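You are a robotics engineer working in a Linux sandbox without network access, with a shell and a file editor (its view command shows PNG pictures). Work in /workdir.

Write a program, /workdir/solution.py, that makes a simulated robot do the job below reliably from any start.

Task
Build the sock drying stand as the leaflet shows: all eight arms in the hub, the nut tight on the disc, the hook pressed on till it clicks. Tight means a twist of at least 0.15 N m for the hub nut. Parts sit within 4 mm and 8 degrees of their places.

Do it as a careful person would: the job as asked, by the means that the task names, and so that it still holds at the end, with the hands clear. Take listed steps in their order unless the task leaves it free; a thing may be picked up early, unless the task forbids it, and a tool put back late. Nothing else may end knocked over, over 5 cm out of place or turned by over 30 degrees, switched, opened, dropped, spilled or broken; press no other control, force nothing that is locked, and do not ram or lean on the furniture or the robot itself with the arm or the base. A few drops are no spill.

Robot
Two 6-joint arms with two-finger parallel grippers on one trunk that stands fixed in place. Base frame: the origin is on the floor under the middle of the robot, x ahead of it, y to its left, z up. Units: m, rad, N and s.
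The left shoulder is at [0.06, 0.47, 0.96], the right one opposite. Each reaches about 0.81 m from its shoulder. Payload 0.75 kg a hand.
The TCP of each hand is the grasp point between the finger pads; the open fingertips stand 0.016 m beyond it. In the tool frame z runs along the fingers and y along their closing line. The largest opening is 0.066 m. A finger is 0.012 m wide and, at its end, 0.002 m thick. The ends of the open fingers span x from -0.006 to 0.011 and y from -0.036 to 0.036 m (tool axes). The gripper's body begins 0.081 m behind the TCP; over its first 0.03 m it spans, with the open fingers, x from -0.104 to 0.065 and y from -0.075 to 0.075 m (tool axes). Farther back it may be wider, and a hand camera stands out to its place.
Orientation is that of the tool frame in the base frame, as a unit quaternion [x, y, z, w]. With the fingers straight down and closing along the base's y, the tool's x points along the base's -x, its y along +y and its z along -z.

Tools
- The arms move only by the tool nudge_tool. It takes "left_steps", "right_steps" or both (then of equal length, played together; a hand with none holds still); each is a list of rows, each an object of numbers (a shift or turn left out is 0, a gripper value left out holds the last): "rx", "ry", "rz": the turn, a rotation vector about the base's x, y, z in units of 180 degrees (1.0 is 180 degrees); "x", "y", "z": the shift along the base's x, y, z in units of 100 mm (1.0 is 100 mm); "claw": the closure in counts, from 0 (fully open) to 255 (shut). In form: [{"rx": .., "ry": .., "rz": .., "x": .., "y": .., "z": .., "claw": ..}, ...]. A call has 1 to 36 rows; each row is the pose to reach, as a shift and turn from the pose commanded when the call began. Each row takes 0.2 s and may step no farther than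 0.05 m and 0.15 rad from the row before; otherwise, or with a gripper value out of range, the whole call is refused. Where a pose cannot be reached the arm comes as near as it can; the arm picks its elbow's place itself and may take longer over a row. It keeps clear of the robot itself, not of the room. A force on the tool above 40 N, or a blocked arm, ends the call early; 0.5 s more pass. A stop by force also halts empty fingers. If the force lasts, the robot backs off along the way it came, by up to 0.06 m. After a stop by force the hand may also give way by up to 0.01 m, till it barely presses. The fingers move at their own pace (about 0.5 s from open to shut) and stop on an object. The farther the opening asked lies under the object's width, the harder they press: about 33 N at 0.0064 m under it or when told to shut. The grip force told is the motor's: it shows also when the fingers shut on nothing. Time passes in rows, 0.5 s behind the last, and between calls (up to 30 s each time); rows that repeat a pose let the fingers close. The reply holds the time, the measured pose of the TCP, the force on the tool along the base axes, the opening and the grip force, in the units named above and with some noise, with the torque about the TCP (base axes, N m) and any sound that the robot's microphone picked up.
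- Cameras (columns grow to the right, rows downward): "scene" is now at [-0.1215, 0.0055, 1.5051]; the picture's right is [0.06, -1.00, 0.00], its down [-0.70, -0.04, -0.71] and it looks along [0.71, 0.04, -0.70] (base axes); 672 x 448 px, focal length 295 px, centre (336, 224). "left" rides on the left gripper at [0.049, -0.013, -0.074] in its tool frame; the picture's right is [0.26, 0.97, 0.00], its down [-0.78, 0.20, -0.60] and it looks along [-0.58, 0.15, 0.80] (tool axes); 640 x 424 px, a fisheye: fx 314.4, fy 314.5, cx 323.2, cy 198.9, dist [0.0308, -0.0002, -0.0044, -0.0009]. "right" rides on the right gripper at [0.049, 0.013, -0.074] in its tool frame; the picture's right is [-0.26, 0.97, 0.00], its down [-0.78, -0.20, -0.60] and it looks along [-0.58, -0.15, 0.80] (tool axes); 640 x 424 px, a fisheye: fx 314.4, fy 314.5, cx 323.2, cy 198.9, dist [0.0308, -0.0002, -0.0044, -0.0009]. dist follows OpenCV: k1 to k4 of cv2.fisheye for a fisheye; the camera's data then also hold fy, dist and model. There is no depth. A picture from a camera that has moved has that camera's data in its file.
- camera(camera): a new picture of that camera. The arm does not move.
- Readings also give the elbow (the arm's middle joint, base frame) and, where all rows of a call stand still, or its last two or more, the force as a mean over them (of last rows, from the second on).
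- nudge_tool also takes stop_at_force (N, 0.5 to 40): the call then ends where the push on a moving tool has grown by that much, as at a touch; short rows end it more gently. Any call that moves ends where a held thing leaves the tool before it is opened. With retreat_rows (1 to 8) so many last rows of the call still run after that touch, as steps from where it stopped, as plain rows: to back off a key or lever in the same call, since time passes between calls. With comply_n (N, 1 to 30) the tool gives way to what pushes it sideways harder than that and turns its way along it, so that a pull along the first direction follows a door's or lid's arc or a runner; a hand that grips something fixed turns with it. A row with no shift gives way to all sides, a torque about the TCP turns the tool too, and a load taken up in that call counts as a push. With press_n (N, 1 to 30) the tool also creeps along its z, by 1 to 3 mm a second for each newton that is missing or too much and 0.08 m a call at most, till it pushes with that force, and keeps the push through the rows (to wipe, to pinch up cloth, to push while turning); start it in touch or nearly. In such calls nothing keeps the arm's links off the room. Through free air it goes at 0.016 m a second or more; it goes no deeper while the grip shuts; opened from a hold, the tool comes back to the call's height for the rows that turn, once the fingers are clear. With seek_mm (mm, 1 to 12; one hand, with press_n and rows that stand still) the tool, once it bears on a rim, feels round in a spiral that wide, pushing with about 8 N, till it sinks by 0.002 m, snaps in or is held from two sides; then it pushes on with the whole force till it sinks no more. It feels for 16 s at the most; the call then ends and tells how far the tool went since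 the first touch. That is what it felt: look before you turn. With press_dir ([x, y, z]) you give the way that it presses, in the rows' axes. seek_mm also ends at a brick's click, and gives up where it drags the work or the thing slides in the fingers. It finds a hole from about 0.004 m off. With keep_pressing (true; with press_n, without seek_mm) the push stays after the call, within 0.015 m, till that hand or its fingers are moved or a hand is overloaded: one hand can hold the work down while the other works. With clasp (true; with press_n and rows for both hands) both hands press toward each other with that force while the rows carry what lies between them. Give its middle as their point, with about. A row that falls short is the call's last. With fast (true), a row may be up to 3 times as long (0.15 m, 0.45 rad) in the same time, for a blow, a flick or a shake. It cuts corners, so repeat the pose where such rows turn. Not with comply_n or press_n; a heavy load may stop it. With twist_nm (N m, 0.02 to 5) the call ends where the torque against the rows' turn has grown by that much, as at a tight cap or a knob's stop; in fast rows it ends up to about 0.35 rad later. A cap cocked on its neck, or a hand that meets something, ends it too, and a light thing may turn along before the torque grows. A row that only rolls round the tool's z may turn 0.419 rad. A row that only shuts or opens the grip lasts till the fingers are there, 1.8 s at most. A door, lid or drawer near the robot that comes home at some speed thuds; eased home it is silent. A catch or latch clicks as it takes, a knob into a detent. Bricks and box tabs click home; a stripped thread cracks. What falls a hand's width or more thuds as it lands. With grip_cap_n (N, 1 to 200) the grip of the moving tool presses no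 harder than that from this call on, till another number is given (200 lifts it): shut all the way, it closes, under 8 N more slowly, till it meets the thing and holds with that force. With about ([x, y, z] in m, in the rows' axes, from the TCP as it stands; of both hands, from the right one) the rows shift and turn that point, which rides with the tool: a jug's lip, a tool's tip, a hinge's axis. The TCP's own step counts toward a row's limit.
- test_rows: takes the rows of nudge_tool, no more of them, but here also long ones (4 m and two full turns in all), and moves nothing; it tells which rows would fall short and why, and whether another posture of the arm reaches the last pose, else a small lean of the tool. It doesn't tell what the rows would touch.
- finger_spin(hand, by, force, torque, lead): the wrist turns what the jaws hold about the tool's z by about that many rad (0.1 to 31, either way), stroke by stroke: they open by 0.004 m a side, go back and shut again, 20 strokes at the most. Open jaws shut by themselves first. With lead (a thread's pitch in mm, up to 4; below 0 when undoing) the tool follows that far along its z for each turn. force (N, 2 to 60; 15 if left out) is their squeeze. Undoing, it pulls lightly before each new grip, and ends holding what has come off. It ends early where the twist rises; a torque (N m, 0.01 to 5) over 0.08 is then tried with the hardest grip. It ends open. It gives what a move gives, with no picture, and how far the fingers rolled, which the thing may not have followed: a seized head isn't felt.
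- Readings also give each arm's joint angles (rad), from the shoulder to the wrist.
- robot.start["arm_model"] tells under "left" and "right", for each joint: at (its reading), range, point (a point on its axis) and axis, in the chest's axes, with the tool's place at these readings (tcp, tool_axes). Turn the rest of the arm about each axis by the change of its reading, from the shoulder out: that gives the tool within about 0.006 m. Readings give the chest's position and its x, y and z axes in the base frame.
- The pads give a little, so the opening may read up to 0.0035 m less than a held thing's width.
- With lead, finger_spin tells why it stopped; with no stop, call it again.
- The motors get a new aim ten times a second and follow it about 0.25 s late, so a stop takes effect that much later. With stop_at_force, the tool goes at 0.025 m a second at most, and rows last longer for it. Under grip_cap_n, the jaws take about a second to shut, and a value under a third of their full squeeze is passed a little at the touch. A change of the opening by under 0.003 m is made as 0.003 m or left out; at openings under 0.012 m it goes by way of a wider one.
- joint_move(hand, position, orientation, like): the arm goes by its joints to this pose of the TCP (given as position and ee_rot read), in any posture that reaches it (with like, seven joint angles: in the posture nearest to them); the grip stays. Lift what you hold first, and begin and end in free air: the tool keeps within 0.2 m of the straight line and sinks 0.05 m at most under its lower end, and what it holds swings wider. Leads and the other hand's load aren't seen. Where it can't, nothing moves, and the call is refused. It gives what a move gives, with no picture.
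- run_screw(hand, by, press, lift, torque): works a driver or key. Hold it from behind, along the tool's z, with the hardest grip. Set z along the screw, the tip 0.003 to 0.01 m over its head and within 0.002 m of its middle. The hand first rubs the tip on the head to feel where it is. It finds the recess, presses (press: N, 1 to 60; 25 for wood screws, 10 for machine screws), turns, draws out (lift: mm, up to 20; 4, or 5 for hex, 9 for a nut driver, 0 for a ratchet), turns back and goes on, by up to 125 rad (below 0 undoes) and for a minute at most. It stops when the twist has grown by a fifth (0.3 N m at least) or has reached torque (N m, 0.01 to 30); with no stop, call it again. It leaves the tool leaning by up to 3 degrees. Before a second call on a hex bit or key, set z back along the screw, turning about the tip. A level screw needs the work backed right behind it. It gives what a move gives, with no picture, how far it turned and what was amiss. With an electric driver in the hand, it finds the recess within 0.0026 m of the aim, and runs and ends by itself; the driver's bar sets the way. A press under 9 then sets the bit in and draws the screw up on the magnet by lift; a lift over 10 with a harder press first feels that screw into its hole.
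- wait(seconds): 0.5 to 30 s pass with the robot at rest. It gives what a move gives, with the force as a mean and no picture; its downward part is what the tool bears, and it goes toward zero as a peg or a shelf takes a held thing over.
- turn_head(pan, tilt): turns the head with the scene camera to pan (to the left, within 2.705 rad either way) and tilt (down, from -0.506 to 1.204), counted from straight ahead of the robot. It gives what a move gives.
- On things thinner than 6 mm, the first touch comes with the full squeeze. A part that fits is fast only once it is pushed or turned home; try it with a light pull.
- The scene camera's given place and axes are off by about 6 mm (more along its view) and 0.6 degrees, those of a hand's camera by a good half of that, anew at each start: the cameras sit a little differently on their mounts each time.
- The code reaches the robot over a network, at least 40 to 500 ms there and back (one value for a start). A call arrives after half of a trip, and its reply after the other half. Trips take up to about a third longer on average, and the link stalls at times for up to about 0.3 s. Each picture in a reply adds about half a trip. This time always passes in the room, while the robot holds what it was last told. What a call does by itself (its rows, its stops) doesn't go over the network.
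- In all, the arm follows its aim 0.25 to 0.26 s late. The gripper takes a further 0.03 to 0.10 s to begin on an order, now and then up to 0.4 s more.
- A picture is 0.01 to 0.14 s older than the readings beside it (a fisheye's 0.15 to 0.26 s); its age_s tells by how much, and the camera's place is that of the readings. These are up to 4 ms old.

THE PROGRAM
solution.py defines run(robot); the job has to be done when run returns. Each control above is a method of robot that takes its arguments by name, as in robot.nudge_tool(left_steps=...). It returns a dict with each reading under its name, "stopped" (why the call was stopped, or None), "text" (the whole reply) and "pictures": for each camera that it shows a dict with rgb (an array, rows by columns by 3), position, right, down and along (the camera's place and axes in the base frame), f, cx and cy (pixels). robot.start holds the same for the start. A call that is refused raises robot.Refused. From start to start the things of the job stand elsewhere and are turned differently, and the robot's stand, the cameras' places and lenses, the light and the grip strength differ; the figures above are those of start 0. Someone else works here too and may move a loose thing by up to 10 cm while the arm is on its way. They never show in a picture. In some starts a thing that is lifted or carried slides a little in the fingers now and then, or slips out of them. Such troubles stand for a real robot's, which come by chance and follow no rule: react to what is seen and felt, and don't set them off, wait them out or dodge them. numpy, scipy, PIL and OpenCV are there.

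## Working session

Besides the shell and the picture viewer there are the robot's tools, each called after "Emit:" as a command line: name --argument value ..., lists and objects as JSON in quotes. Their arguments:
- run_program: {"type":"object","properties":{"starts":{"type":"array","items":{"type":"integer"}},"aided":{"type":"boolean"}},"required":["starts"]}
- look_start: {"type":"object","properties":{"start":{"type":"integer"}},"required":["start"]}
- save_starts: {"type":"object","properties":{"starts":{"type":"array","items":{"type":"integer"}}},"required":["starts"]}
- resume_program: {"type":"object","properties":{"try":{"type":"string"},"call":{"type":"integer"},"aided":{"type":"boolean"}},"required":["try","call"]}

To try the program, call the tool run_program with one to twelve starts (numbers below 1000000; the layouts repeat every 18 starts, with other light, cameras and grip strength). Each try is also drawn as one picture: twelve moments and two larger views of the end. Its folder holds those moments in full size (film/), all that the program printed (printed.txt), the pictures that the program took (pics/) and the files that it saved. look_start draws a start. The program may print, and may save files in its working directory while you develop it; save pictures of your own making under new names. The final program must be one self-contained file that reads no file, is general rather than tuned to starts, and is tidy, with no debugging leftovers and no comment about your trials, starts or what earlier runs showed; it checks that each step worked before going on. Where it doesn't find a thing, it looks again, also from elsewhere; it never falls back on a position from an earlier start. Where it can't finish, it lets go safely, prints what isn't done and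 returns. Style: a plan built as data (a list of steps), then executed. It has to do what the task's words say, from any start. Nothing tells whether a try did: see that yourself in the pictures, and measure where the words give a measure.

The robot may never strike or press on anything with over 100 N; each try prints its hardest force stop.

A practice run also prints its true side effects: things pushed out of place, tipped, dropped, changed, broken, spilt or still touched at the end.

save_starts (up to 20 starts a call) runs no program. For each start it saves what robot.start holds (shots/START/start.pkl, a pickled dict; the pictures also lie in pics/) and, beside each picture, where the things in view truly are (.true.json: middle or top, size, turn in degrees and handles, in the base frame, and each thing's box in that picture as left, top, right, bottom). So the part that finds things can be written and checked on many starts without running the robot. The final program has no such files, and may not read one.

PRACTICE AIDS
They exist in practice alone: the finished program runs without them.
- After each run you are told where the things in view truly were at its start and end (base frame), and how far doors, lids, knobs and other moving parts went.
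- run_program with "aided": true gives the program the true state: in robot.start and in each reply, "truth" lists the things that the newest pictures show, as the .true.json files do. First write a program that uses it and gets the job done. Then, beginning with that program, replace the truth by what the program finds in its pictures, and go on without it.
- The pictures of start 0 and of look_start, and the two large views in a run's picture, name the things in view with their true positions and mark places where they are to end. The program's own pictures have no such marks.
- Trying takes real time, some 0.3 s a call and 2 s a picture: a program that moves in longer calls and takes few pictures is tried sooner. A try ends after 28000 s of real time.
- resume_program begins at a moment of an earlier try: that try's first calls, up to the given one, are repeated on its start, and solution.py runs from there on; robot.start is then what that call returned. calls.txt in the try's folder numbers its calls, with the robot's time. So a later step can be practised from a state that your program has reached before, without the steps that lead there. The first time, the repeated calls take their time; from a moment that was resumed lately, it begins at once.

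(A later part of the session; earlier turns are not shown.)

```bash
cd /workdir && cat src/20_pictures.py src/30_calibration.py src/35_fitting.py src/40_search.py
```

```text
# ---------------------------------------------------------------- pictures

class View:
    """A picture with its lens, the camera's pose as read, and its pose as calibrated."""

    def __init__(self, camera, picture):
        self.camera = camera
        self.rgb = np.ascontiguousarray(picture["rgb"], np.uint8)
        self.focal = np.array([picture["f"], picture.get("fy", picture["f"])])
        self.centre = np.array([picture["cx"], picture["cy"]]) - 0.5
        self.fisheye = None if picture.get("dist") is None else np.r_[np.array(picture["dist"])[::-1], 1]
        axes = np.column_stack([picture["right"], picture["down"], picture["along"]])
        self.read = pose(picture["position"], Rotation.from_matrix(axes).as_matrix())
        self.pose = self.read
        self.joints = None
        self.screens = []
        self.stray = 0.5 * MM if self.fisheye is not None else 2 * MM

    def rays(self, pixels):
        """Unit directions, in the camera's axes, through these pixels."""
        xy = (np.asarray(pixels, float) - self.centre) / self.focal
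        if self.fisheye is None:
            return unit(np.concatenate([xy, np.ones_like(xy[..., :1])], -1))
        radius = np.linalg.norm(xy, axis=-1, keepdims=True) + 1e-12
        angle = radius
        for _ in range(8):
            angle = radius / np.polyval(self.fisheye, angle ** 2)
        return np.concatenate([xy * np.sin(angle) / radius, np.cos(angle)], -1)

    def project(self, points):
        """The pixels of points in the base frame."""
        local = (points - self.pose[:3, 3]) @ self.pose[:3, :3]
        if self.fisheye is None:
            scale = 1 / np.maximum(local[..., 2], 1e-3)
        else:
            radius = np.hypot(local[..., 0], local[..., 1]) + 1e-12
            angle = np.minimum(np.arctan2(radius, local[..., 2]), 1.5)
            scale = angle * np.polyval(self.fisheye, angle ** 2) / radius
        return self.centre + self.focal * local[..., :2] * scale[..., None]

    def shows(self, pixels, margin=5):
        rows, columns = self.rgb.shape[:2]
        inside = np.all((pixels >= margin) & (pixels < [columns - margin, rows - margin]), -1)
        if self.fisheye is not None:
            inside &= np.linalg.norm(pixels - self.centre, axis=-1) < 1.04 * self.focal[0] - margin
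        return inside

    def slopes(self):
        """How each colour changes along the columns and along the rows, against the brightness nearby."""
        image = cv2.GaussianBlur(self.rgb.astype(np.float32), (0, 0), 0.6)
        level = cv2.GaussianBlur(image.mean(2), (0, 0), 8)[..., None] + 60
        return [(cv2.Sobel(image, cv2.CV_32F, *way) * 1250 / level).astype(np.int16) for way in ((1, 0), (0, 1))]

    def slopes_at(self, pixels):
        return [1e-4 * cv2.remap(slope, pixels.astype(np.float32), None, cv2.INTER_CUBIC).astype(np.float32)
                for slope in self.slopes]


# ---------------------------------------------------------------- self-calibration

def feature_tracks(views):
    """Features that several views share, as arrays of view number, feature number and ray."""
    sift = cv2.SIFT_create(1200, contrastThreshold=0.015, enable_precise_upscale=True)
    rays, looks = [], []
    for view in views:
        keys, found = sift.detectAndCompute(cv2.cvtColor(view.rgb, cv2.COLOR_RGB2GRAY), None)
        pixels = np.array([key.pt for key in keys]).reshape(-1, 2)
        found = np.zeros((0, 128), np.float32) if found is None else found
        ray = view.rays(pixels)
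        keep = view.shows(pixels) & ~hidden(apply(view.pose, 2 * ray), view.pose[:3, 3], view.screens, 5 * MM)
        rays.append(ray[keep])
        looks.append(np.sqrt(found[keep] / found[keep].sum(1, keepdims=True)))
    first = np.cumsum([0] + [len(ray) for ray in rays])
    links = [np.zeros((0, 2), int)]
    for a, b in itertools.combinations(range(len(views)), 2):
        if min(len(rays[a]), len(rays[b])) < 12:
            continue
        likeness = looks[a] @ looks[b].T
        own = np.arange(len(likeness))
        partner, best = likeness.argmax(1), likeness.max(1)
        mutual = likeness.argmax(0)[partner] == own
        likeness[own, partner] = 0
        own = own[mutual & (1 - best < 0.55 * (1 - likeness.max(1)))]
        if len(own) < 12:
            continue
        x, y = rays[a][own], rays[b][partner[own]]
        _, agree = cv2.findEssentialMat(x[:, :2] / x[:, 2:], y[:, :2] / y[:, 2:], np.eye(3), cv2.RANSAC,
                                        0.99, 0.003, 200)
        if agree is not None and agree.sum() >= 10:
            own = own[agree[:, 0] > 0]
            links.append(np.c_[first[a] + own, first[b] + partner[own]])
    links = np.vstack(links)
    graph = sparse.coo_matrix((np.ones(len(links)), links.T), shape=(first[-1], first[-1]))
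    track = connected_components(graph, directed=False)[1]
    seen_in = np.repeat(np.arange(len(views)), np.diff(first))
    distinct = np.bincount(np.unique(np.c_[track, seen_in], axis=0)[:, 0])
    keep = (distinct[track] >= 2) & (distinct[track] >= 0.9 * np.bincount(track)[track])
    return seen_in[keep], np.unique(track[keep], return_inverse=True)[1], np.vstack(rays)[keep]


def block_rows(blocks, columns, count):
    """A sparse matrix with one block in each block row."""
    return sparse.bsr_matrix((blocks, columns, np.arange(len(blocks) + 1)),
                             shape=(len(blocks) * blocks.shape[1], count * blocks.shape[2])).tocsr()


def bundle_adjust(tracks, camera_poses, spread):
    """Finds the unknowns of camera_poses(unknowns), expected within spread, for which the tracks' rays meet.

    Each camera may also stray a little by itself, as the encoders are coarse. Returns the unknowns and, for
    each view, how many of its rays agree with them."""
    seen_in, track, rays = tracks
    size, views, features = len(spread), len(camera_poses(0 * spread)), track.max(initial=0) + 1
    stiffness = np.r_[spread, np.tile([0.35 * MM] * 3 + [0.0009] * 3, views)] ** -2.0
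    x = np.zeros(len(stiffness))
    for step, tolerance in enumerate([0.05] * 5 + [0.015] * 5 + [0.005] * 5 + [0.0015] * 12):
        nominal = camera_poses(x[:size])
        poses = np.array([nudged(T, stray) for T, stray in zip(nominal, x[size:].reshape(-1, 6))])
        eye, seen = poses[seen_in, :3, 3], np.einsum("nij,nj->ni", poses[seen_in, :3, :3], rays)
        if step in (0, 5, 10):
            across = (1 + tolerance ** 2) * np.eye(3) - seen[:, :, None] * seen[:, None]
            total, pull = np.zeros((features, 3, 3)), np.zeros((features, 3, 1))
            np.add.at(total, track, across)
            np.add.at(pull, track, across @ (eye + seen)[..., None])
            points = np.linalg.solve(total + 1e-12 * np.eye(3), pull)[..., 0]
        distance = np.linalg.norm(points[track] - eye, axis=1)
        expected = (points[track] - eye) / distance[:, None]
        miss = np.linalg.norm(expected - seen, axis=1)
        weight = ((distance > 0.08) / np.hypot(tolerance, miss))[:, None, None]
        by_point = weight * (np.eye(3) - expected[:, :, None] * expected[:, None]) / distance[:, None, None]
        A = block_rows(np.concatenate([-by_point, weight * cross_matrices(seen)], 2), seen_in, views)
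        B = block_rows(by_point, track, features)
        residual = (weight[:, 0] * (expected - seen)).ravel()
        own = np.zeros((features, 3, 3))
        np.add.at(own, track, by_point.transpose(0, 2, 1) @ by_point)
        loose = block_rows(np.linalg.inv(own + 4 * np.eye(3)), np.arange(features), features)
        coupling, point_pull = A.T @ B, B.T @ residual
        if step % 5 == 0:
            by_unknown = [np.concatenate([between(*pair) for pair in zip(nominal, camera_poses(x[:size] + d))])
                          for d in 1e-5 * np.eye(size)]
            G = np.c_[1e5 * np.array(by_unknown).T, np.eye(6 * views)]
        normal = G.T @ (A.T @ A - coupling @ loose @ coupling.T).toarray() @ G + np.diag(stiffness)
        change = -np.linalg.solve(normal, G.T @ (A.T @ residual - coupling @ (loose @ point_pull)) + stiffness * x)
        x += change
        points -= (loose @ (point_pull + coupling.T @ (G @ change))).reshape(-1, 3)
    return x[:size], np.bincount(seen_in, miss < 0.003, views)


# ---------------------------------------------------------------- fitting shapes to pictures

FAINT = 0.016


def outline(edges, eye):
    """Where the edge samples lie for an eye at this place."""
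    centre, direction, radius = edges[:, :3], edges[:, 3:6], edges[:, 6:]
    sight = np.cross(direction, np.cross(eye - centre, direction))
    sine = np.minimum(np.abs(radius) / (np.linalg.norm(sight, axis=1, keepdims=True) + 1e-9), 1)
    return centre + radius * np.sqrt(1 - sine ** 2) * np.cross(direction, unit(sight)) + abs(radius) * sine * unit(sight)


class Probe:
    """The edges that one view shows near the edges of a shape, up to reach pixels to either side."""

    def __init__(self, shape, T, view, screens, reach, stride=1):
        eye = view.pose[:3, 3]
        own_eye = apply(inverse(T), eye)
        local = outline(shape.edges[::stride], own_eye)
        points, direction = apply(T, local), shape.edges[::stride, 3:6] @ T[:3, :3].T
        seen = view.shows(view.project(points)) & (np.abs(np.sum(unit(points - eye) * direction, 1)) < 0.97)
        seen[seen] = ~shape.blocks(local[seen], own_eye, -0.15 * MM)
        seen[seen] = ~hidden(points[seen], eye, view.screens + list(screens))
        self.samples, self.points, self.count = stride * np.flatnonzero(seen), points[seen], seen.sum()
        if not self.count:
            return
        self.pixels = view.project(self.points)
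        by_shift = (view.project(self.points[:, None] + 1e-5 * np.eye(3)) - self.pixels[:, None]) * 1e5
        along = np.einsum("ni,nij->nj", direction[seen], by_shift)
        self.weight = np.minimum(np.linalg.norm(along, axis=1) * 2 * MM / 5, 1)
        self.normal = unit(along)[:, ::-1] * [1, -1]
        across = np.einsum("nij,nj->ni", by_shift, self.normal)
        self.by_step = np.c_[across, np.cross(self.points - T[:3, 3], across)]

        offsets = np.arange(-reach - 1, reach + 2)
        track = self.pixels[:, None] + offsets[:, None] * self.normal[:, None]
        x, y = view.slopes_at(track)
        nx, ny = self.normal.T[..., None, None].astype(np.float32)
        rise, skew = np.sqrt(((x * nx + y * ny) ** 2).mean(2)), ((y * nx - x * ny) ** 2).mean(2)
        before, here, after = rise[:, :-2], rise[:, 1:-1], rise[:, 2:]
        power = np.maximum(here ** 2 - 4 * skew[:, 1:-1], 0) * ((here > before) & (here >= after))
        self.strength = power / (power + FAINT ** 2) * (0.7 + 0.3 * np.tanh(here / (6 * FAINT)))
        bend = np.minimum(before + after - 2 * here, -1e-6)
        self.place = offsets[1:-1] + np.clip((before - after) / (2 * bend), -0.5, 0.5)
        self.reach = reach

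    def match(self, step, blur):
        """For the shape moved by this step: how well each sample lies on an edge, and how far that is."""
        miss = self.place - (self.by_step @ step)[:, None]
        pull = self.strength * np.exp(-0.5 * (miss / blur) ** 2)
        return pull.max(1), (pull * miss).sum(1) / (pull.sum(1) + 1e-9)

    def rate(self, steps, blur):
        """The same, roughly, for many steps at once."""
        nearness = np.exp(-0.5 * (np.arange(-3 * blur, 3 * blur + 1) / blur) ** 2)
        spread = np.minimum(cv2.filter2D(self.strength, -1, nearness[None], borderType=cv2.BORDER_CONSTANT), 0.9)
        column = np.clip(np.rint(self.by_step @ steps.T).astype(int) + self.reach + 1, 0, 2 * self.reach + 2)
        return self.weight @ np.take_along_axis(np.pad(spread, ((0, 0), (1, 1))), column, 1)


@dataclasses.dataclass
class Fit:
    pose: np.ndarray
    quality: float = 0.0
    support: float = 0.0
    covariance: np.ndarray = None
    strays: np.ndarray = None

    @property
    def merit(self):
        """The share of its edges that were found, marked down where they are few."""
        return self.quality * self.support / (self.support + 8)


def refine(shape, T, views, screens, expected, stiffness, rounds):
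    """Draws a shape onto the nearest edges. Each camera may stray a little from its place."""
    strays = np.zeros((len(views), 6))
    for blurs in rounds:
        probes = [Probe(shape, nudged(T, own), view, screens, int(3 * blurs[0] + 2))
                  for view, own in zip(views, strays)]
        step, moves = np.zeros(6), np.zeros_like(strays)
        for blur in blurs:
            normal, pull = stiffness.copy(), stiffness @ (between(T, expected) - step)
            support, total, own_terms = 0.0, 1e-9, []
            for k, probe in enumerate(probes):
                if not probe.count:
                    continue
                hold, miss = probe.match(step + moves[k], blur)
                weighted = probe.by_step.T * (probe.weight * hold / (hold + 0.25) / blur ** 2)
                H, g = weighted @ probe.by_step, weighted @ miss
                loose = np.linalg.inv(H[:3, :3] + np.eye(3) / views[k].stray ** 2)
                own_pull = g[:3] - (strays[k] + moves[k])[:3] / views[k].stray ** 2
                normal += H - H[:, :3] @ loose @ H[:3]
                pull += g - H[:, :3] @ loose @ own_pull
                own_terms.append((k, loose @ own_pull, loose @ H[:3]))
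                support, total = support + probe.weight @ hold, total + probe.weight.sum()
            change = np.linalg.solve(normal, pull)
            step += change
            for k, free, tied in own_terms:
                moves[k, :3] += free - tied @ change
        T, strays = nudged(T, step), strays + moves
    return Fit(T, support / total, support, np.linalg.inv(normal), strays[:, :3])


def fit(shape, T, spread, views, screens=(), frame=None, tries=4):
    """The pose near T at which the shape's edges best match the views.

    spread tells how far it may shift and turn along the axes of the frame; without one, about its middle."""
    frame = pose(apply(T, shape.ball[0])) if frame is None else frame
    axes = frame[:3, :3]
    factor = np.block([[axes, cross_matrices(frame[:3, 3] - T[:3, 3]) @ axes], [0 * axes, axes]]) * spread
    stiffness = np.linalg.inv(factor @ factor.T)
    draws = np.random.default_rng(0).normal(size=(1500, 6))
    steps, rating, moves = draws @ factor.T, np.zeros(len(draws)), []
    for view in views:
        first = Probe(shape, T, view, screens, 1, stride=3)
        if first.count > 5:
            moves.append(first.by_step[::max(1, first.count // 12)] @ steps.T)
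            size = np.sqrt(np.mean(moves[-1] ** 2))
            probe = Probe(shape, T, view, screens, int(min(3 * size + 3, 60)), stride=3)
            rating += probe.rate(steps, int(np.clip(size / 4, 2, 4)))
    if not moves:
        return Fit(T)
    moves, starts = np.vstack(moves), [T]
    for _ in range(tries - 1):
        best = rating.argmax()
        if rating[best] > 0:
            starts.append(nudged(T, steps[best]))
            rating[np.mean((moves - moves[:, [best]]) ** 2, 0) < 3.0 ** 2] = 0
    rough = [refine(shape, start, views, screens, T, stiffness, [(3, 3, 2, 2), (2, 1.4, 1, 1)])
             for start in starts]
    best = max(rough, key=lambda f: f.support * f.quality - 0.2 * between(T, f.pose) @ stiffness @ between(T, f.pose))
    return refine(shape, best.pose, views, screens, T, stiffness, [(1.6, 1.3, 1, 0.8, 0.8, 0.8)])


# ---------------------------------------------------------------- searching the table

CELL, LAYER = 3 * MM, 6 * MM
WORK_AREA = np.array([[0.15, -0.72], [0.93, 0.66]])
PAIRS = np.triu_indices(3)


def screened(view, screens, step=8):
    """Which pixels show nothing of the table, since they lie outside the lens or on one of the screens."""
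    rows, columns = view.rgb.shape[:2]
    pixels = np.stack(np.meshgrid(np.arange(columns // step), np.arange(rows // step)), -1) * step + (step - 1) / 2
    far = apply(view.pose, 2 * view.rays(pixels)).reshape(-1, 3)
    blind = hidden(far, view.pose[:3, 3], screens, 3 * MM).reshape(pixels.shape[:2]) | ~view.shows(pixels)
    return cv2.resize(blind.astype(np.float32), (columns, rows)) > 0.2


def edge_directions(view):
    """A picture at half size of which directions in space the edges allow, and of where it shows the room."""
    x, y = (1e-4 * slope.astype(np.float32) for slope in view.slopes)
    xx, xy, yy = (cv2.GaussianBlur((a * b).mean(2), (0, 0), 1.3)[::2, ::2] for a, b in ((x, x), (x, y), (y, y)))
    clear = ~screened(view, view.screens)[::2, ::2]
    strength = clear * np.hypot(xx - yy, 2 * xy) / (xx + yy + FAINT ** 2)
    angle = np.arctan2(2 * xy, xx - yy) / 2
    pixels = 2.0 * np.stack(np.meshgrid(*map(np.arange, xx.shape[::-1])), -1)
    ray = view.rays(pixels) @ view.pose[:3, :3].T
    across = unit(view.rays(pixels + np.stack([np.cos(angle), np.sin(angle)], -1)) @ view.pose[:3, :3].T - ray)
    along = np.cross(ray, across)
    i, j = PAIRS
    tensor = strength[..., None] * (along[..., i] * along[..., j] - across[..., i] * across[..., j])
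    return tensor[..., :3].astype(np.float32), np.dstack([tensor[..., 3:], clear]).astype(np.float32)


def template(shape, count=70):
    """Some of the edge samples that are seen from above: points and directions."""
    samples = []
    for eye in circle(0.2, 0.33, 5) + shape.ball[0]:
        points = outline(shape.edges, eye)
        samples.append(np.c_[points, shape.edges[:, 3:6]][~shape.blocks(points, eye, -0.15 * MM)])
    samples = np.vstack(samples)
    return np.random.default_rng(0).permutation(samples[samples[:, 2] < 0.16])[:count]


class Relief:
    """The edges that the views agree on, in level layers over an area."""

    def __init__(self, views, area=WORK_AREA):
        self.views, self.origin = views, area[0]
        self.size = np.ceil((area[1] - area[0]) / CELL / 4).astype(int) * 4
        self.pictures = [edge_directions(view) for view in views]
        self.layers, self.explained = {}, np.zeros((0, 3))

    def overlays(self, z):
        """For each view: the pixel of each cell at this height, and how well the view resolves it."""
        x, y = ((np.arange(-1, n // 4 + 1) * 4 + 1.5) * CELL + start for n, start in zip(self.size, self.origin))
        points = np.stack(np.broadcast_arrays(x[:, None], y, z), -1)
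        for view in self.views:
            distance = np.linalg.norm(points - view.pose[:3, 3], axis=2)
            coarse = np.dstack([view.project(points), np.minimum(0.3 / distance, 1) ** 2]).astype(np.float32)
            fine = cv2.resize(coarse, None, fx=4, fy=4)[4:-4, 4:-4]
            yield fine[..., :2].copy(), fine[..., 2:]

    def layer(self, number):
        if number not in self.layers:
            total = 0
            for halves, (pixels, weight) in zip(self.pictures, self.overlays(number * LAYER)):
                total += weight * np.dstack([cv2.remap(half, pixels / 2, None, cv2.INTER_LINEAR) for half in halves])
            self.layers[number] = total[..., :6] / (total[..., 6:] + 0.08)
            self.erase(number, self.explained)
        return self.layers[number]

    def erase(self, number, points):
        marks = np.zeros(self.size + 2, np.uint8)
        cells = (points[np.abs(points[:, 2] - number * LAYER) < 2.5 * LAYER, :2] - self.origin) / CELL
        marks[tuple(np.clip(np.rint(cells).astype(int) + 1, 0, self.size + 1).T)] = 1
        self.layers[number][cv2.dilate(marks[1:-1, 1:-1], np.ones((5, 5), np.uint8)) > 0] *= 0.2

    def explain(self, shape, T):
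        """Takes out the edges of a thing that has been found."""
        points = apply(T, shape.edges[:, :3])
        self.explained = np.vstack([self.explained, points])
        for number in self.layers:
            self.erase(number, points)

    def rate(self, samples, T):
        """How well a template at this pose, shifted to each cell, matches the edges."""
        rating = np.zeros(self.size, np.float32)
        cells = np.rint(apply(T, samples[:, :3]) / [CELL, CELL, LAYER]).astype(int)
        for (i, j, k), direction in zip(cells, samples[:, 3:] @ T[:3, :3].T):
            form = (np.outer(direction, direction) * (2 - np.eye(3)))[PAIRS].astype(np.float32)
            here, there = (tuple(slice(max(0, s * d), max(0, n + s * d)) for d, n in zip((i, j), self.size))
                           for s in (-1, 1))
            rating[here] += self.layer(int(k))[there] @ form
        return rating / len(samples)

    def guesses(self, kind, rest, heights, places=3, each=3):
        """Likely poses of a thing that rests this way at one of these heights: a few at each of a few places."""
        period = 2 * np.pi / (max(kind.sides, 1) if rest[2, 2] > 0.99 else 1)
        turns = int(period * min(kind.shape.ball[1], 0.1) / (6 * MM)) + 2 if kind.sides else 1
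        samples, peaks, groups = template(kind.shape.at(rest)), [], []
        for z, yaw in itertools.product(heights, np.arange(turns) * period / turns):
            rating = self.rate(samples, shift(z=z) @ turn("z", yaw))
            for _ in range(places):
                _, best, _, cell = cv2.minMaxLoc(rating)
                peaks.append((best, self.origin + CELL * np.array(cell[::-1]), z, yaw))
                cv2.circle(rating, cell, 8, -1, -1)
        for _, where, z, yaw in sorted(peaks, key=lambda peak: -peak[0]):
            if len(groups) < places and all(np.linalg.norm(where - centre) >= 0.024 for centre, _ in groups):
                groups.append((where, []))
            for centre, yaws in groups:
                apart = all(abs(wrapped(yaw - other, period)) > period / 5 for other in yaws)
                if np.linalg.norm(where - centre) < 0.024 and len(yaws) < each and apart:
                    yaws.append(yaw)
                    yield shift(*where, z) @ turn("z", yaw) @ rest

    def table_top(self, z, spot):
        """The outline of the table, by the colour that it has around this spot."""
        votes, total = np.zeros(self.size), np.zeros(self.size)
        cells = np.stack(np.meshgrid(*map(np.arange, self.size), indexing="ij"), -1) * CELL + self.origin
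        ring = np.abs(np.linalg.norm(cells - spot[:2], axis=2) - 0.13) < 0.04
        for view, (pixels, weight) in zip(self.views, self.overlays(z)):
            colour = np.log(cv2.remap(cv2.blur(view.rgb, (3, 3)), pixels, None, cv2.INTER_LINEAR) + 10.0)
            seen = cv2.remap(1 - screened(view, view.screens).astype(np.uint8), pixels, None, cv2.INTER_NEAREST) > 0
            if (seen & ring).sum() > 0.3 * ring.sum():
                change = colour - np.median(colour[seen & ring], 0)
                votes += weight[..., 0] * seen * (change.std(2) < 0.07) * (change.mean(2) > -0.45)
                total += weight[..., 0] * seen
        bare = cv2.morphologyEx((votes > 0.6 * total).astype(np.uint8), cv2.MORPH_OPEN, np.ones((7, 7), np.uint8))
        patches = cv2.connectedComponents(bare)[1]
        points = cells[patches == np.bincount(patches[bare > 0]).argmax()]
        return points[ConvexHull(points).vertices]


def best_views(views, point, count=7):
    """The nearest views that show this point."""
    showing = [view for view in views if view.shows(view.project(point), 15)
               and not hidden(point[None], view.pose[:3, 3], view.screens)[0]]
    return sorted(showing, key=lambda view: np.linalg.norm(view.pose[:3, 3] - point))[:count]


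def teal_share(kind, T, views, screens):
    """How much of the thing's first solid looks teal."""
    hull = kind.shape.hulls[0]
    mixes = np.random.default_rng(0).dirichlet(np.full(len(hull), 3 / len(hull)), 40)
    points, marks = apply(T, mixes @ hull), [np.zeros(1)]
    for view in views:
        pixels = view.project(points)
        seen = view.shows(pixels) & ~hidden(points, view.pose[:3, 3], view.screens + list(screens))
        red, green, blue = view.rgb[tuple(np.rint(pixels[seen]).astype(int).T[::-1])].T.astype(float)
        marks.append((green > 1.25 * red + 5) & (blue > 1.1 * red))
    return np.concatenate(marks).mean()


def search(kind, relief, heights, others):
    """The best fit of a thing that rests somewhere in the relief, clear of the other things."""
    screens = [(shape, T, -0.5 * MM) for shape, T in others]
    middle, radius = kind.shape.ball
    lean = min(0.1, 0.1 * (0.04 / radius) ** 2)
    spread = [3 * MM] * 3 + [lean, lean, 5 * MM / radius if kind.sides else 0.001]
    best = Fit(None)
    for T in itertools.chain(*(relief.guesses(kind, rest, heights) for rest in kind.rests)):
        if clearance([(kind.shape, T)], others, 0) < -7 * MM:
            continue
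        views = best_views(relief.views, apply(T, middle))
        found = fit(kind.shape, T, spread, views, screens, tries=3)
        if found.merit > best.merit and (teal_share(kind, found.pose, views, screens) > 0.5) == kind.teal:
            best = found
    return best
```

```bash
cd /workdir && cat src/50_robot.py src/55_bench.py
```

```text
# ---------------------------------------------------------------- the robot

OPEN = 0.066
STIFFNESS = np.array([50.0, 130, 130, 20, 40, 13])
IDLE_FRICTION = np.array([0.2, 0.15, 0.25, 0.04, 0.07, 0.07])


class Arm:
    """One arm. Joint angles and tool poses are the true ones, as far as the calibration knows them."""

    def __init__(self, rig, side):
        self.rig, self.side = rig, side
        start = rig.readings
        model = start["arm_model"][side]
        self.sign = np.array([1 if axis == "y" else np.sign(model["axis"][0][2]) for axis, _ in CHAIN])
        self.limits = np.delete(model["range"], 2, 0) + [0.04, -0.04]
        self.limits[2, 0], self.limits[4, 0] = 0.38, 0.25
        self.shoulder_read = pose(np.round(np.add(start["chest position"], model["point"][1]), 2))
        self.mount_read = inverse(self.tool_read()) @ View(side, start["pictures"][side]).read
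        self.aim = self.offset = np.zeros(6)
        self.calibrate(np.zeros(18))
        self.way, self.trim = np.zeros(6), np.zeros(6)
        self.in_step = False
        self.held = self.hold = None

    def calibrate(self, errors):
        self.aim, self.offset = self.aim + errors[:6] - self.offset, errors[:6]
        self.mount = nudged(self.mount_read, errors[6:12])
        self.shoulder = nudged(self.shoulder_read, errors[12:])

    def reading(self, name):
        return np.array(self.rig.readings[f"{self.side}_{name}"], float)

    def tool_read(self):
        return pose(self.reading("position"), Rotation.from_quat(self.reading("ee_rot")).as_matrix())

    def joints(self):
        """The joint angles, made finer by the reading of the tool's position."""
        q = np.delete(self.reading("joint angles"), 2) * self.sign
        where = forward(self.shoulder_read, q)[0][:3, 3]
        J = jacobian(self.shoulder_read, q, where)[:3]
        return q + J.T @ np.linalg.solve(J @ J.T + 0.02 * np.eye(3), self.reading("position") - where) + self.offset

    def tool(self, q=None):
        return forward(self.shoulder, self.joints() if q is None else q)[0]

    def opening(self):
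        return float(self.reading("gripper_width"))

    def solve(self, T):
        """Joint angles for a tool pose, or None where it is out of reach or near a singular posture."""
        q = backward(self.shoulder, T)
        return q if self.margin(q) >= 0 else None

    def margin(self, q):
        """How far the nearest joint is from its limit."""
        return np.minimum(q - self.offset - self.limits[:, 0], self.limits[:, 1] - q + self.offset).min(-1)

    def strain(self, T):
        """How awkward tool poses are for the arm: about 0 if easy, 1 near a limit or stretched, infinite beyond."""
        q = backward(self.shoulder, T)
        margin = self.margin(q)
        return np.where(margin > 0.04, np.exp((0.1 - margin) / 0.12) + 2 * np.maximum(1.25 - q[..., 2], 0) ** 2, np.inf)

    def sag(self, q):
        """How far each joint comes to rest from its aim under the arm's own weight."""
        T, points, _ = forward(self.shoulder, q)
        weights = ((points[4], 1.6, 3), (apply(T, [0, 0, -0.1]), 2.9, 5))
        torque = sum(-weight * jacobian(self.shoulder, q, point)[2] * (np.arange(6) < bearers)
                     for point, weight, bearers in weights)
        return torque / STIFFNESS

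    def dead_band(self, q):
        """How far each joint trails its aim through friction, which grows with the load."""
        return IDLE_FRICTION / STIFFNESS + 0.55 * np.abs(self.sag(q))

    def bodies(self, q=None, opening=None):
        """The fingers, the palm, the forearm and the upper arm."""
        q = self.joints() if q is None else q
        T, points, _ = forward(self.shoulder, q)
        upper = self.shoulder @ turn("z", q[0]) @ turn("y", q[1])
        forearm = pose(points[4], (upper @ turn("y", q[2]))[:3, :3])
        hand = hand_bodies(T, self.opening() if opening is None else opening)
        return hand + [(FOREARM_LINK, forearm), (UPPER_LINK, upper)]

    def jump(self, q):
        """Sets the aim anew by a move of the robot's own, in free air."""
        aim = q - self.sag(q)
        T = forward(self.shoulder_read, aim - self.offset)[0]
        self.rig.call("joint_move", hand=self.side, position=T[:3, 3].tolist(),
                      orientation=Rotation.from_matrix(T[:3, :3]).as_quat().tolist(),
                      like=np.insert((aim - self.offset) * self.sign, 2, 0).tolist())
        self.aim, self.in_step = aim, True

    def play(self, aims, speed=0.2, opening=None, **options):
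        """Moves the aim through these joint angles. Returns the last reply."""
        path = [self.aim]
        for aim in aims:
            start = path[-1]
            for count in itertools.count(int(np.abs(aim - start).max() / 0.2) + 1):
                piece = np.linspace(start, aim, count + 1)
                tools = [self.tool(q) for q in piece]
                steps = np.array([between(a, b) for a, b in zip(tools, tools[1:])]).reshape(-1, 2, 3)
                if np.all(np.linalg.norm(steps, axis=2) <= [0.2 * speed, 0.145]):
                    break
            path.extend(piece[1:])
        path += path[-1:] * np.searchsorted([0.003, 0.015], np.linalg.norm(steps[-1], axis=1) @ [1, 0.1])
        for first in range(1, len(path), 36):
            begin = forward(self.shoulder_read, self.aim - self.offset)[0]
            steps = [between(begin, forward(self.shoulder_read, q - self.offset)[0]) for q in path[first:first + 36]]
            rows = [dict(zip(("x", "y", "z", "rx", "ry", "rz"), np.r_[s[:3] * 10, s[3:] / np.pi].tolist()))
                    for s in steps]
            if opening is not None:
                rows[0]["claw"] = round(255 * (1 - min(opening, OPEN) / OPEN))
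            reply = self.rig.call("nudge_tool", **{self.side + "_steps": rows}, **options)
            self.aim = path[first + len(rows) - 1]
            if reply["stopped"] or any(words in reply["text"] for words in ("out of reach", "would meet")):
                self.lose_step()
                raise Stopped(reply["stopped"] or f"the {self.side} arm fell short")
        return reply

    def lose_step(self):
        """After a stop the robot aims at where it stood, which is known only roughly."""
        self.aim, self.in_step = self.joints(), False

    def aims(self, path, force=None):
        """The aims that draw the joints along this path against friction and weight, and add a force at the tool."""
        aims, last = [], self.joints()
        for q in path:
            moves = np.abs(q - last) > 0.0012
            self.way, last = np.where(moves, np.sign(q - last), self.way), np.where(moves, q, last)
            aims.append(q - self.sag(q) + self.way * self.dead_band(q) + self.trim)
            if force is not None:
                aims[-1] += force @ jacobian(self.shoulder, q, self.tool(q)[:3, 3])[:3] / STIFFNESS
        return aims

    def straight(self, start, end):
        """Joint angles along the straight line between two tool poses; None if a part is out of reach."""
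        step = between(start, end)
        count = int(max(np.linalg.norm(step[:3]) / 0.02, np.linalg.norm(step[3:]) / 0.12)) + 1
        path = [self.solve(nudged(start, step * (k + 1) / count)) for k in range(count)]
        return None if any(q is None for q in path) else path

    def glide(self, T, speed=0.12, force=None, **options):
        path = self.straight(self.tool(), T)
        if path is None:
            raise Failure(f"the {self.side} arm cannot reach there")
        return self.play(self.aims(path, force), speed, **options)

    def press(self, T, push, speed):
        """Goes straight to a pose and then bears down on what is there."""
        path = self.straight(self.tool(), T)
        if path is None:
            raise Failure(f"the {self.side} arm cannot reach there")
        return self.play(self.aims(path) + self.aims(path[-1:], -push * UP), speed)

    def settle(self, T, slack, point=(0, 0, 0), tries=6):
        """In free air, brings a point of the tool within slack (sideways, in height, in turn) of its place at T."""
        for _ in range(tries):
            miss = between(self.tool() @ pose(point), T @ pose(point)) / np.repeat(slack, [2, 1, 3])
            if max(np.linalg.norm(miss[:2]), abs(miss[2]), np.linalg.norm(miss[3:])) < 1:
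                break
            self.correct(T, slack, point)
        self.take_trim()
        dbg('      settled', _, fmt(between(self.tool() @ pose(point), T @ pose(point)) * 1e3), '| trim', fmt(self.trim * 1e3, '%.0f'))

    def take_trim(self):
        """Notes how far the aim lies from where weight and friction alone would put it."""
        q = self.joints()
        self.trim = self.aim - (q - self.sag(q) + self.way * self.dead_band(q))
        self.trim /= max(1, np.abs(self.trim).max() / 0.05)

    def correct(self, T, slack, point, force=None):
        """One small move toward T: the one with the least expected miss, as a joint that turns back lands less surely."""
        q, scale, options = self.joints(), 1 / np.repeat(slack, [2, 1, 3]), []
        here = self.tool(q) @ pose(point)
        miss, J = scale * between(here, T @ pose(point)), scale[:, None] * jacobian(self.shoulder, q, here[:3, 3])
        for used in itertools.product((0, 1), repeat=3):
            free = J * (used + (1, 1, 1))
            move = np.linalg.solve(free.T @ free + 10 * np.eye(6), free.T @ miss)
            scatter = np.where(move * self.way < 0, 0.35 * self.dead_band(q), 0.0005) * (move != 0)
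            options.append((np.sum((J @ move - miss) ** 2) + np.sum((J * scatter) ** 2), move))
        self.take_trim()
        self.play(self.aims([q + min(options, key=lambda option: option[0])[1]], force))

    def relax(self, opening=None):
        """Takes all strain out of the arm where it stands."""
        self.way = np.zeros(6)
        self.play(self.aims([self.joints()]), opening=opening)

    def grip(self, opening, **options):
        self.play([self.aim], opening=opening, **options)


class Rig:
    """The robot: its latest readings, its two arms and its cameras."""

    def __init__(self, robot):
        self.robot, self.readings = robot, robot.start
        self.arms = {side: Arm(self, side) for side in ("left", "right")}
        self.head_mount = np.eye(4)

    def call(self, name, **arguments):
        try:
            reply = getattr(self.robot, name)(**arguments)
        except self.robot.Refused as refusal:
            raise Failure(f"{name} was refused: {refusal}") from refusal
        if "left_position" in reply:
            self.readings = reply
        return reply

    def camera_pose(self, view):
        if view.camera == "scene":
            return view.read @ self.head_mount
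        arm = self.arms[view.camera]
        return arm.tool(view.joints + arm.offset) @ arm.mount

    def look(self, camera):
        view = View(camera, self.call("camera", camera=camera)["pictures"][camera])
        for arm in self.arms.values():
            q = arm.joints()
            if arm.side == camera:
                exact = backward(arm.shoulder_read, view.read @ inverse(arm.mount_read))
                if np.abs(exact + arm.offset - q).max() < 0.05:
                    q = exact + arm.offset
                view.joints, view.tool = q - arm.offset, arm.tool(q)
                view.screens += [(shape, T, 0.8 * MM) for shape, T in hand_bodies(view.tool, arm.opening() + 3.6 * MM)[:2]]
            else:
                view.screens += [(shape, T, 2 * MM) for shape, T in arm.bodies(q, arm.opening() + 4 * MM)]
        view.pose = self.camera_pose(view)
        return view

    def calibrate(self, views):
        """Finds the joints' offsets and how the arms and cameras sit, from pictures of a room at rest."""
        def camera_poses(errors):
            self.head_mount = nudged(np.eye(4), errors[:6])
            for arm, own in zip(self.arms.values(), errors[6:].reshape(2, -1)):
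                arm.calibrate(own)
            return [self.camera_pose(view) for view in views]

        spread = np.repeat([8 * MM, 0.01] + [0.02, 0.04, 3 * MM, 0.006, 2 * MM, 0.005] * 2, 3)
        errors, agreeing = bundle_adjust(feature_tracks(views), camera_poses, spread)
        for view, T in zip(views, camera_poses(errors)):
            moved = T @ inverse(view.pose)
            view.screens = [(shape, moved @ U, margin) for shape, U, margin in view.screens]
            view.pose = T
        return agreeing


# ---------------------------------------------------------------- what stands where

FOUND = 0.3


@dataclasses.dataclass(eq=False)
class Thing:
    kind: Kind
    pose: np.ndarray = None
    last_seen: np.ndarray = None
    fitted: bool = False

    @property
    def middle(self):
        return apply(self.pose, self.kind.shape.ball[0])

    def lose(self):
        self.last_seen, self.pose, self.fitted = self.middle, None, False


class Bench:
    """The table, the things on it, and the robot's own fixed parts."""

    def __init__(self, rig):
        self.rig = rig
        kinds = [FOOT, RACK, BOARD, LEAFLET, POLE, HUB, DISC, NUT, HOOK] + [PEG_ARM] * 8
        self.things = [Thing(kind) for kind in kinds]
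        self.height = self.rim = self.table_edge = None
        shoulders = [arm.shoulder_read for arm in rig.arms.values()]
        self.fixed = [(block(-400, 118, -590, 590, -200, -125), np.mean(shoulders, 0))]
        self.fixed += [(drum(88, -125, -35) + drum(60, -35, 35), T) for T in shoulders]

    def the(self, kind):
        return next(thing for thing in self.things if thing.kind is kind)

    def bodies(self, *but):
        """The things whose places are known, other than these and those in the hands."""
        but += tuple(arm.held for arm in self.rig.arms.values())
        return [(thing.kind.shape, thing.pose) for thing in self.things if thing.pose is not None and thing not in but]

    def screens(self, but=None):
        held = [body for arm in self.rig.arms.values() if arm.held is not but for body in self.load(arm)]
        return [(shape, T, 0.3 * MM) for shape, T in self.bodies(but) + held]

    def load(self, arm, q=None):
        return [(arm.held.kind.shape, arm.tool(q) @ arm.hold)] if arm.held else []

    def room(self, bodies, others, enough=0.03):
        """The least gap from the bodies to the others, the table and the robot's fixed parts."""
        lowest = min(apply(T, shape.corners)[:, 2].min() for shape, T in bodies)
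        return clearance(bodies, others + self.fixed, min(enough, lowest - self.height))

    def inset(self, points):
        """How far inside the table's rim the points are."""
        return -np.max(points[..., :2] @ self.rim[:, :2].T + self.rim[:, 2], -1)

    def refit(self, thing, views, spread, frame=None, at=None):
        """Corrects a thing's pose from new views. Tells whether they show it there."""
        screens = self.screens(thing)
        found = fit(thing.kind.shape, thing.pose if at is None else at, spread, views, screens, frame)
        dbg('   refit', thing.kind.name, 'm %.2f s %.0f' % (found.merit, found.support), fmt(1e3 * between(thing.pose if at is None else at, found.pose)), note(views, thing.kind, found))
        if found.merit < FOUND or (teal_share(thing.kind, found.pose, views, screens) > 0.4) != thing.kind.teal:
            return None
        if thing.fitted:
            change = found.pose @ inverse(thing.pose)
            for part in self.things:
                part.pose = change @ part.pose if part.fitted else part.pose
        thing.pose = found.pose
        return found

    def find(self, thing, relief, heights=None, kind=None):
        """Seeks a thing in its holder, if it has one, and then wherever it may rest."""
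        for T in self.holders(thing):
            views = best_views(relief.views, apply(T, thing.kind.shape.ball[0]))
            if self.refit(thing, views, [1.5 * MM] * 3 + [0.02] * 3, at=T):
                break
        else:
            kind = kind or thing.kind
            heights = [self.height, self.height + 8 * MM] if heights is None else heights
            found = search(kind, relief, heights, self.bodies(thing))
            dbg('   search', kind.name, 'm %.2f s %.0f' % (found.merit, found.support), found.pose is not None and fmt(found.pose[:3, 3] * 1e3))
            thing.pose = found.pose if found.merit > FOUND + 0.06 else None
        if thing.pose is not None:
            relief.explain(thing.kind.shape, thing.pose)
        return thing.pose is not None

    def find_near(self, thing, views, spot):
        relief = Relief(best_views(views, spot, 6) or views, spot[:2] + np.array([[-0.2], [0.2]]))
        for shape, T in self.bodies(thing) + [(self.table_edge, np.eye(4))]:
            relief.explain(shape, T)
        return self.find(thing, relief)

    def holders(self, thing):
        """The free places of the cup or the rack that are made for this thing."""
        holder, places = {POLE: (BOARD, [CUP]), PEG_ARM: (RACK, RACK_SLOTS)}.get(thing.kind, (BOARD, []))
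        if self.the(holder).pose is None:
            return []
        taken = [T[:3, 3] for shape, T in self.bodies(thing) if shape is thing.kind.shape]
        places = [self.the(holder).pose @ place for place in places]
        return [T for T in places if all(np.linalg.norm(T[:3, 3] - other) > 0.015 for other in taken)]

    def survey(self, views):
        """Finds the table's height and rim, and as many of the things as the views show."""
        relief, foot = Relief(views), self.the(FOOT)
        shoulder_height = self.fixed[0][1][2, 3]
        if not self.find(foot, relief, shoulder_height - np.arange(0.15, 0.29, LAYER)):
            raise Failure("the foot is not to be seen")
        self.height = foot.pose[2, 3]
        rim = relief.table_top(self.height, foot.middle)
        self.rim, self.table_edge = ConvexHull(rim).equations, loop(np.insert(rim, 2, self.height, 1) / MM)
        relief.explain(self.table_edge, np.eye(4))
        full_rack = Kind("full rack", RACK.shape + joined(PEG_ARM.shape.at(slot) for slot in RACK_SLOTS), 1)
        for kind, looks in ((RACK, full_rack), (BOARD, BOARD), (LEAFLET, LEAFLET)):
            self.find(self.the(kind), relief, [self.height], looks)
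        self.height = np.median([T[2, 3] for _, T in self.bodies(self.the(LEAFLET))])
        for thing in self.things[4:]:
            self.find(thing, relief)
```

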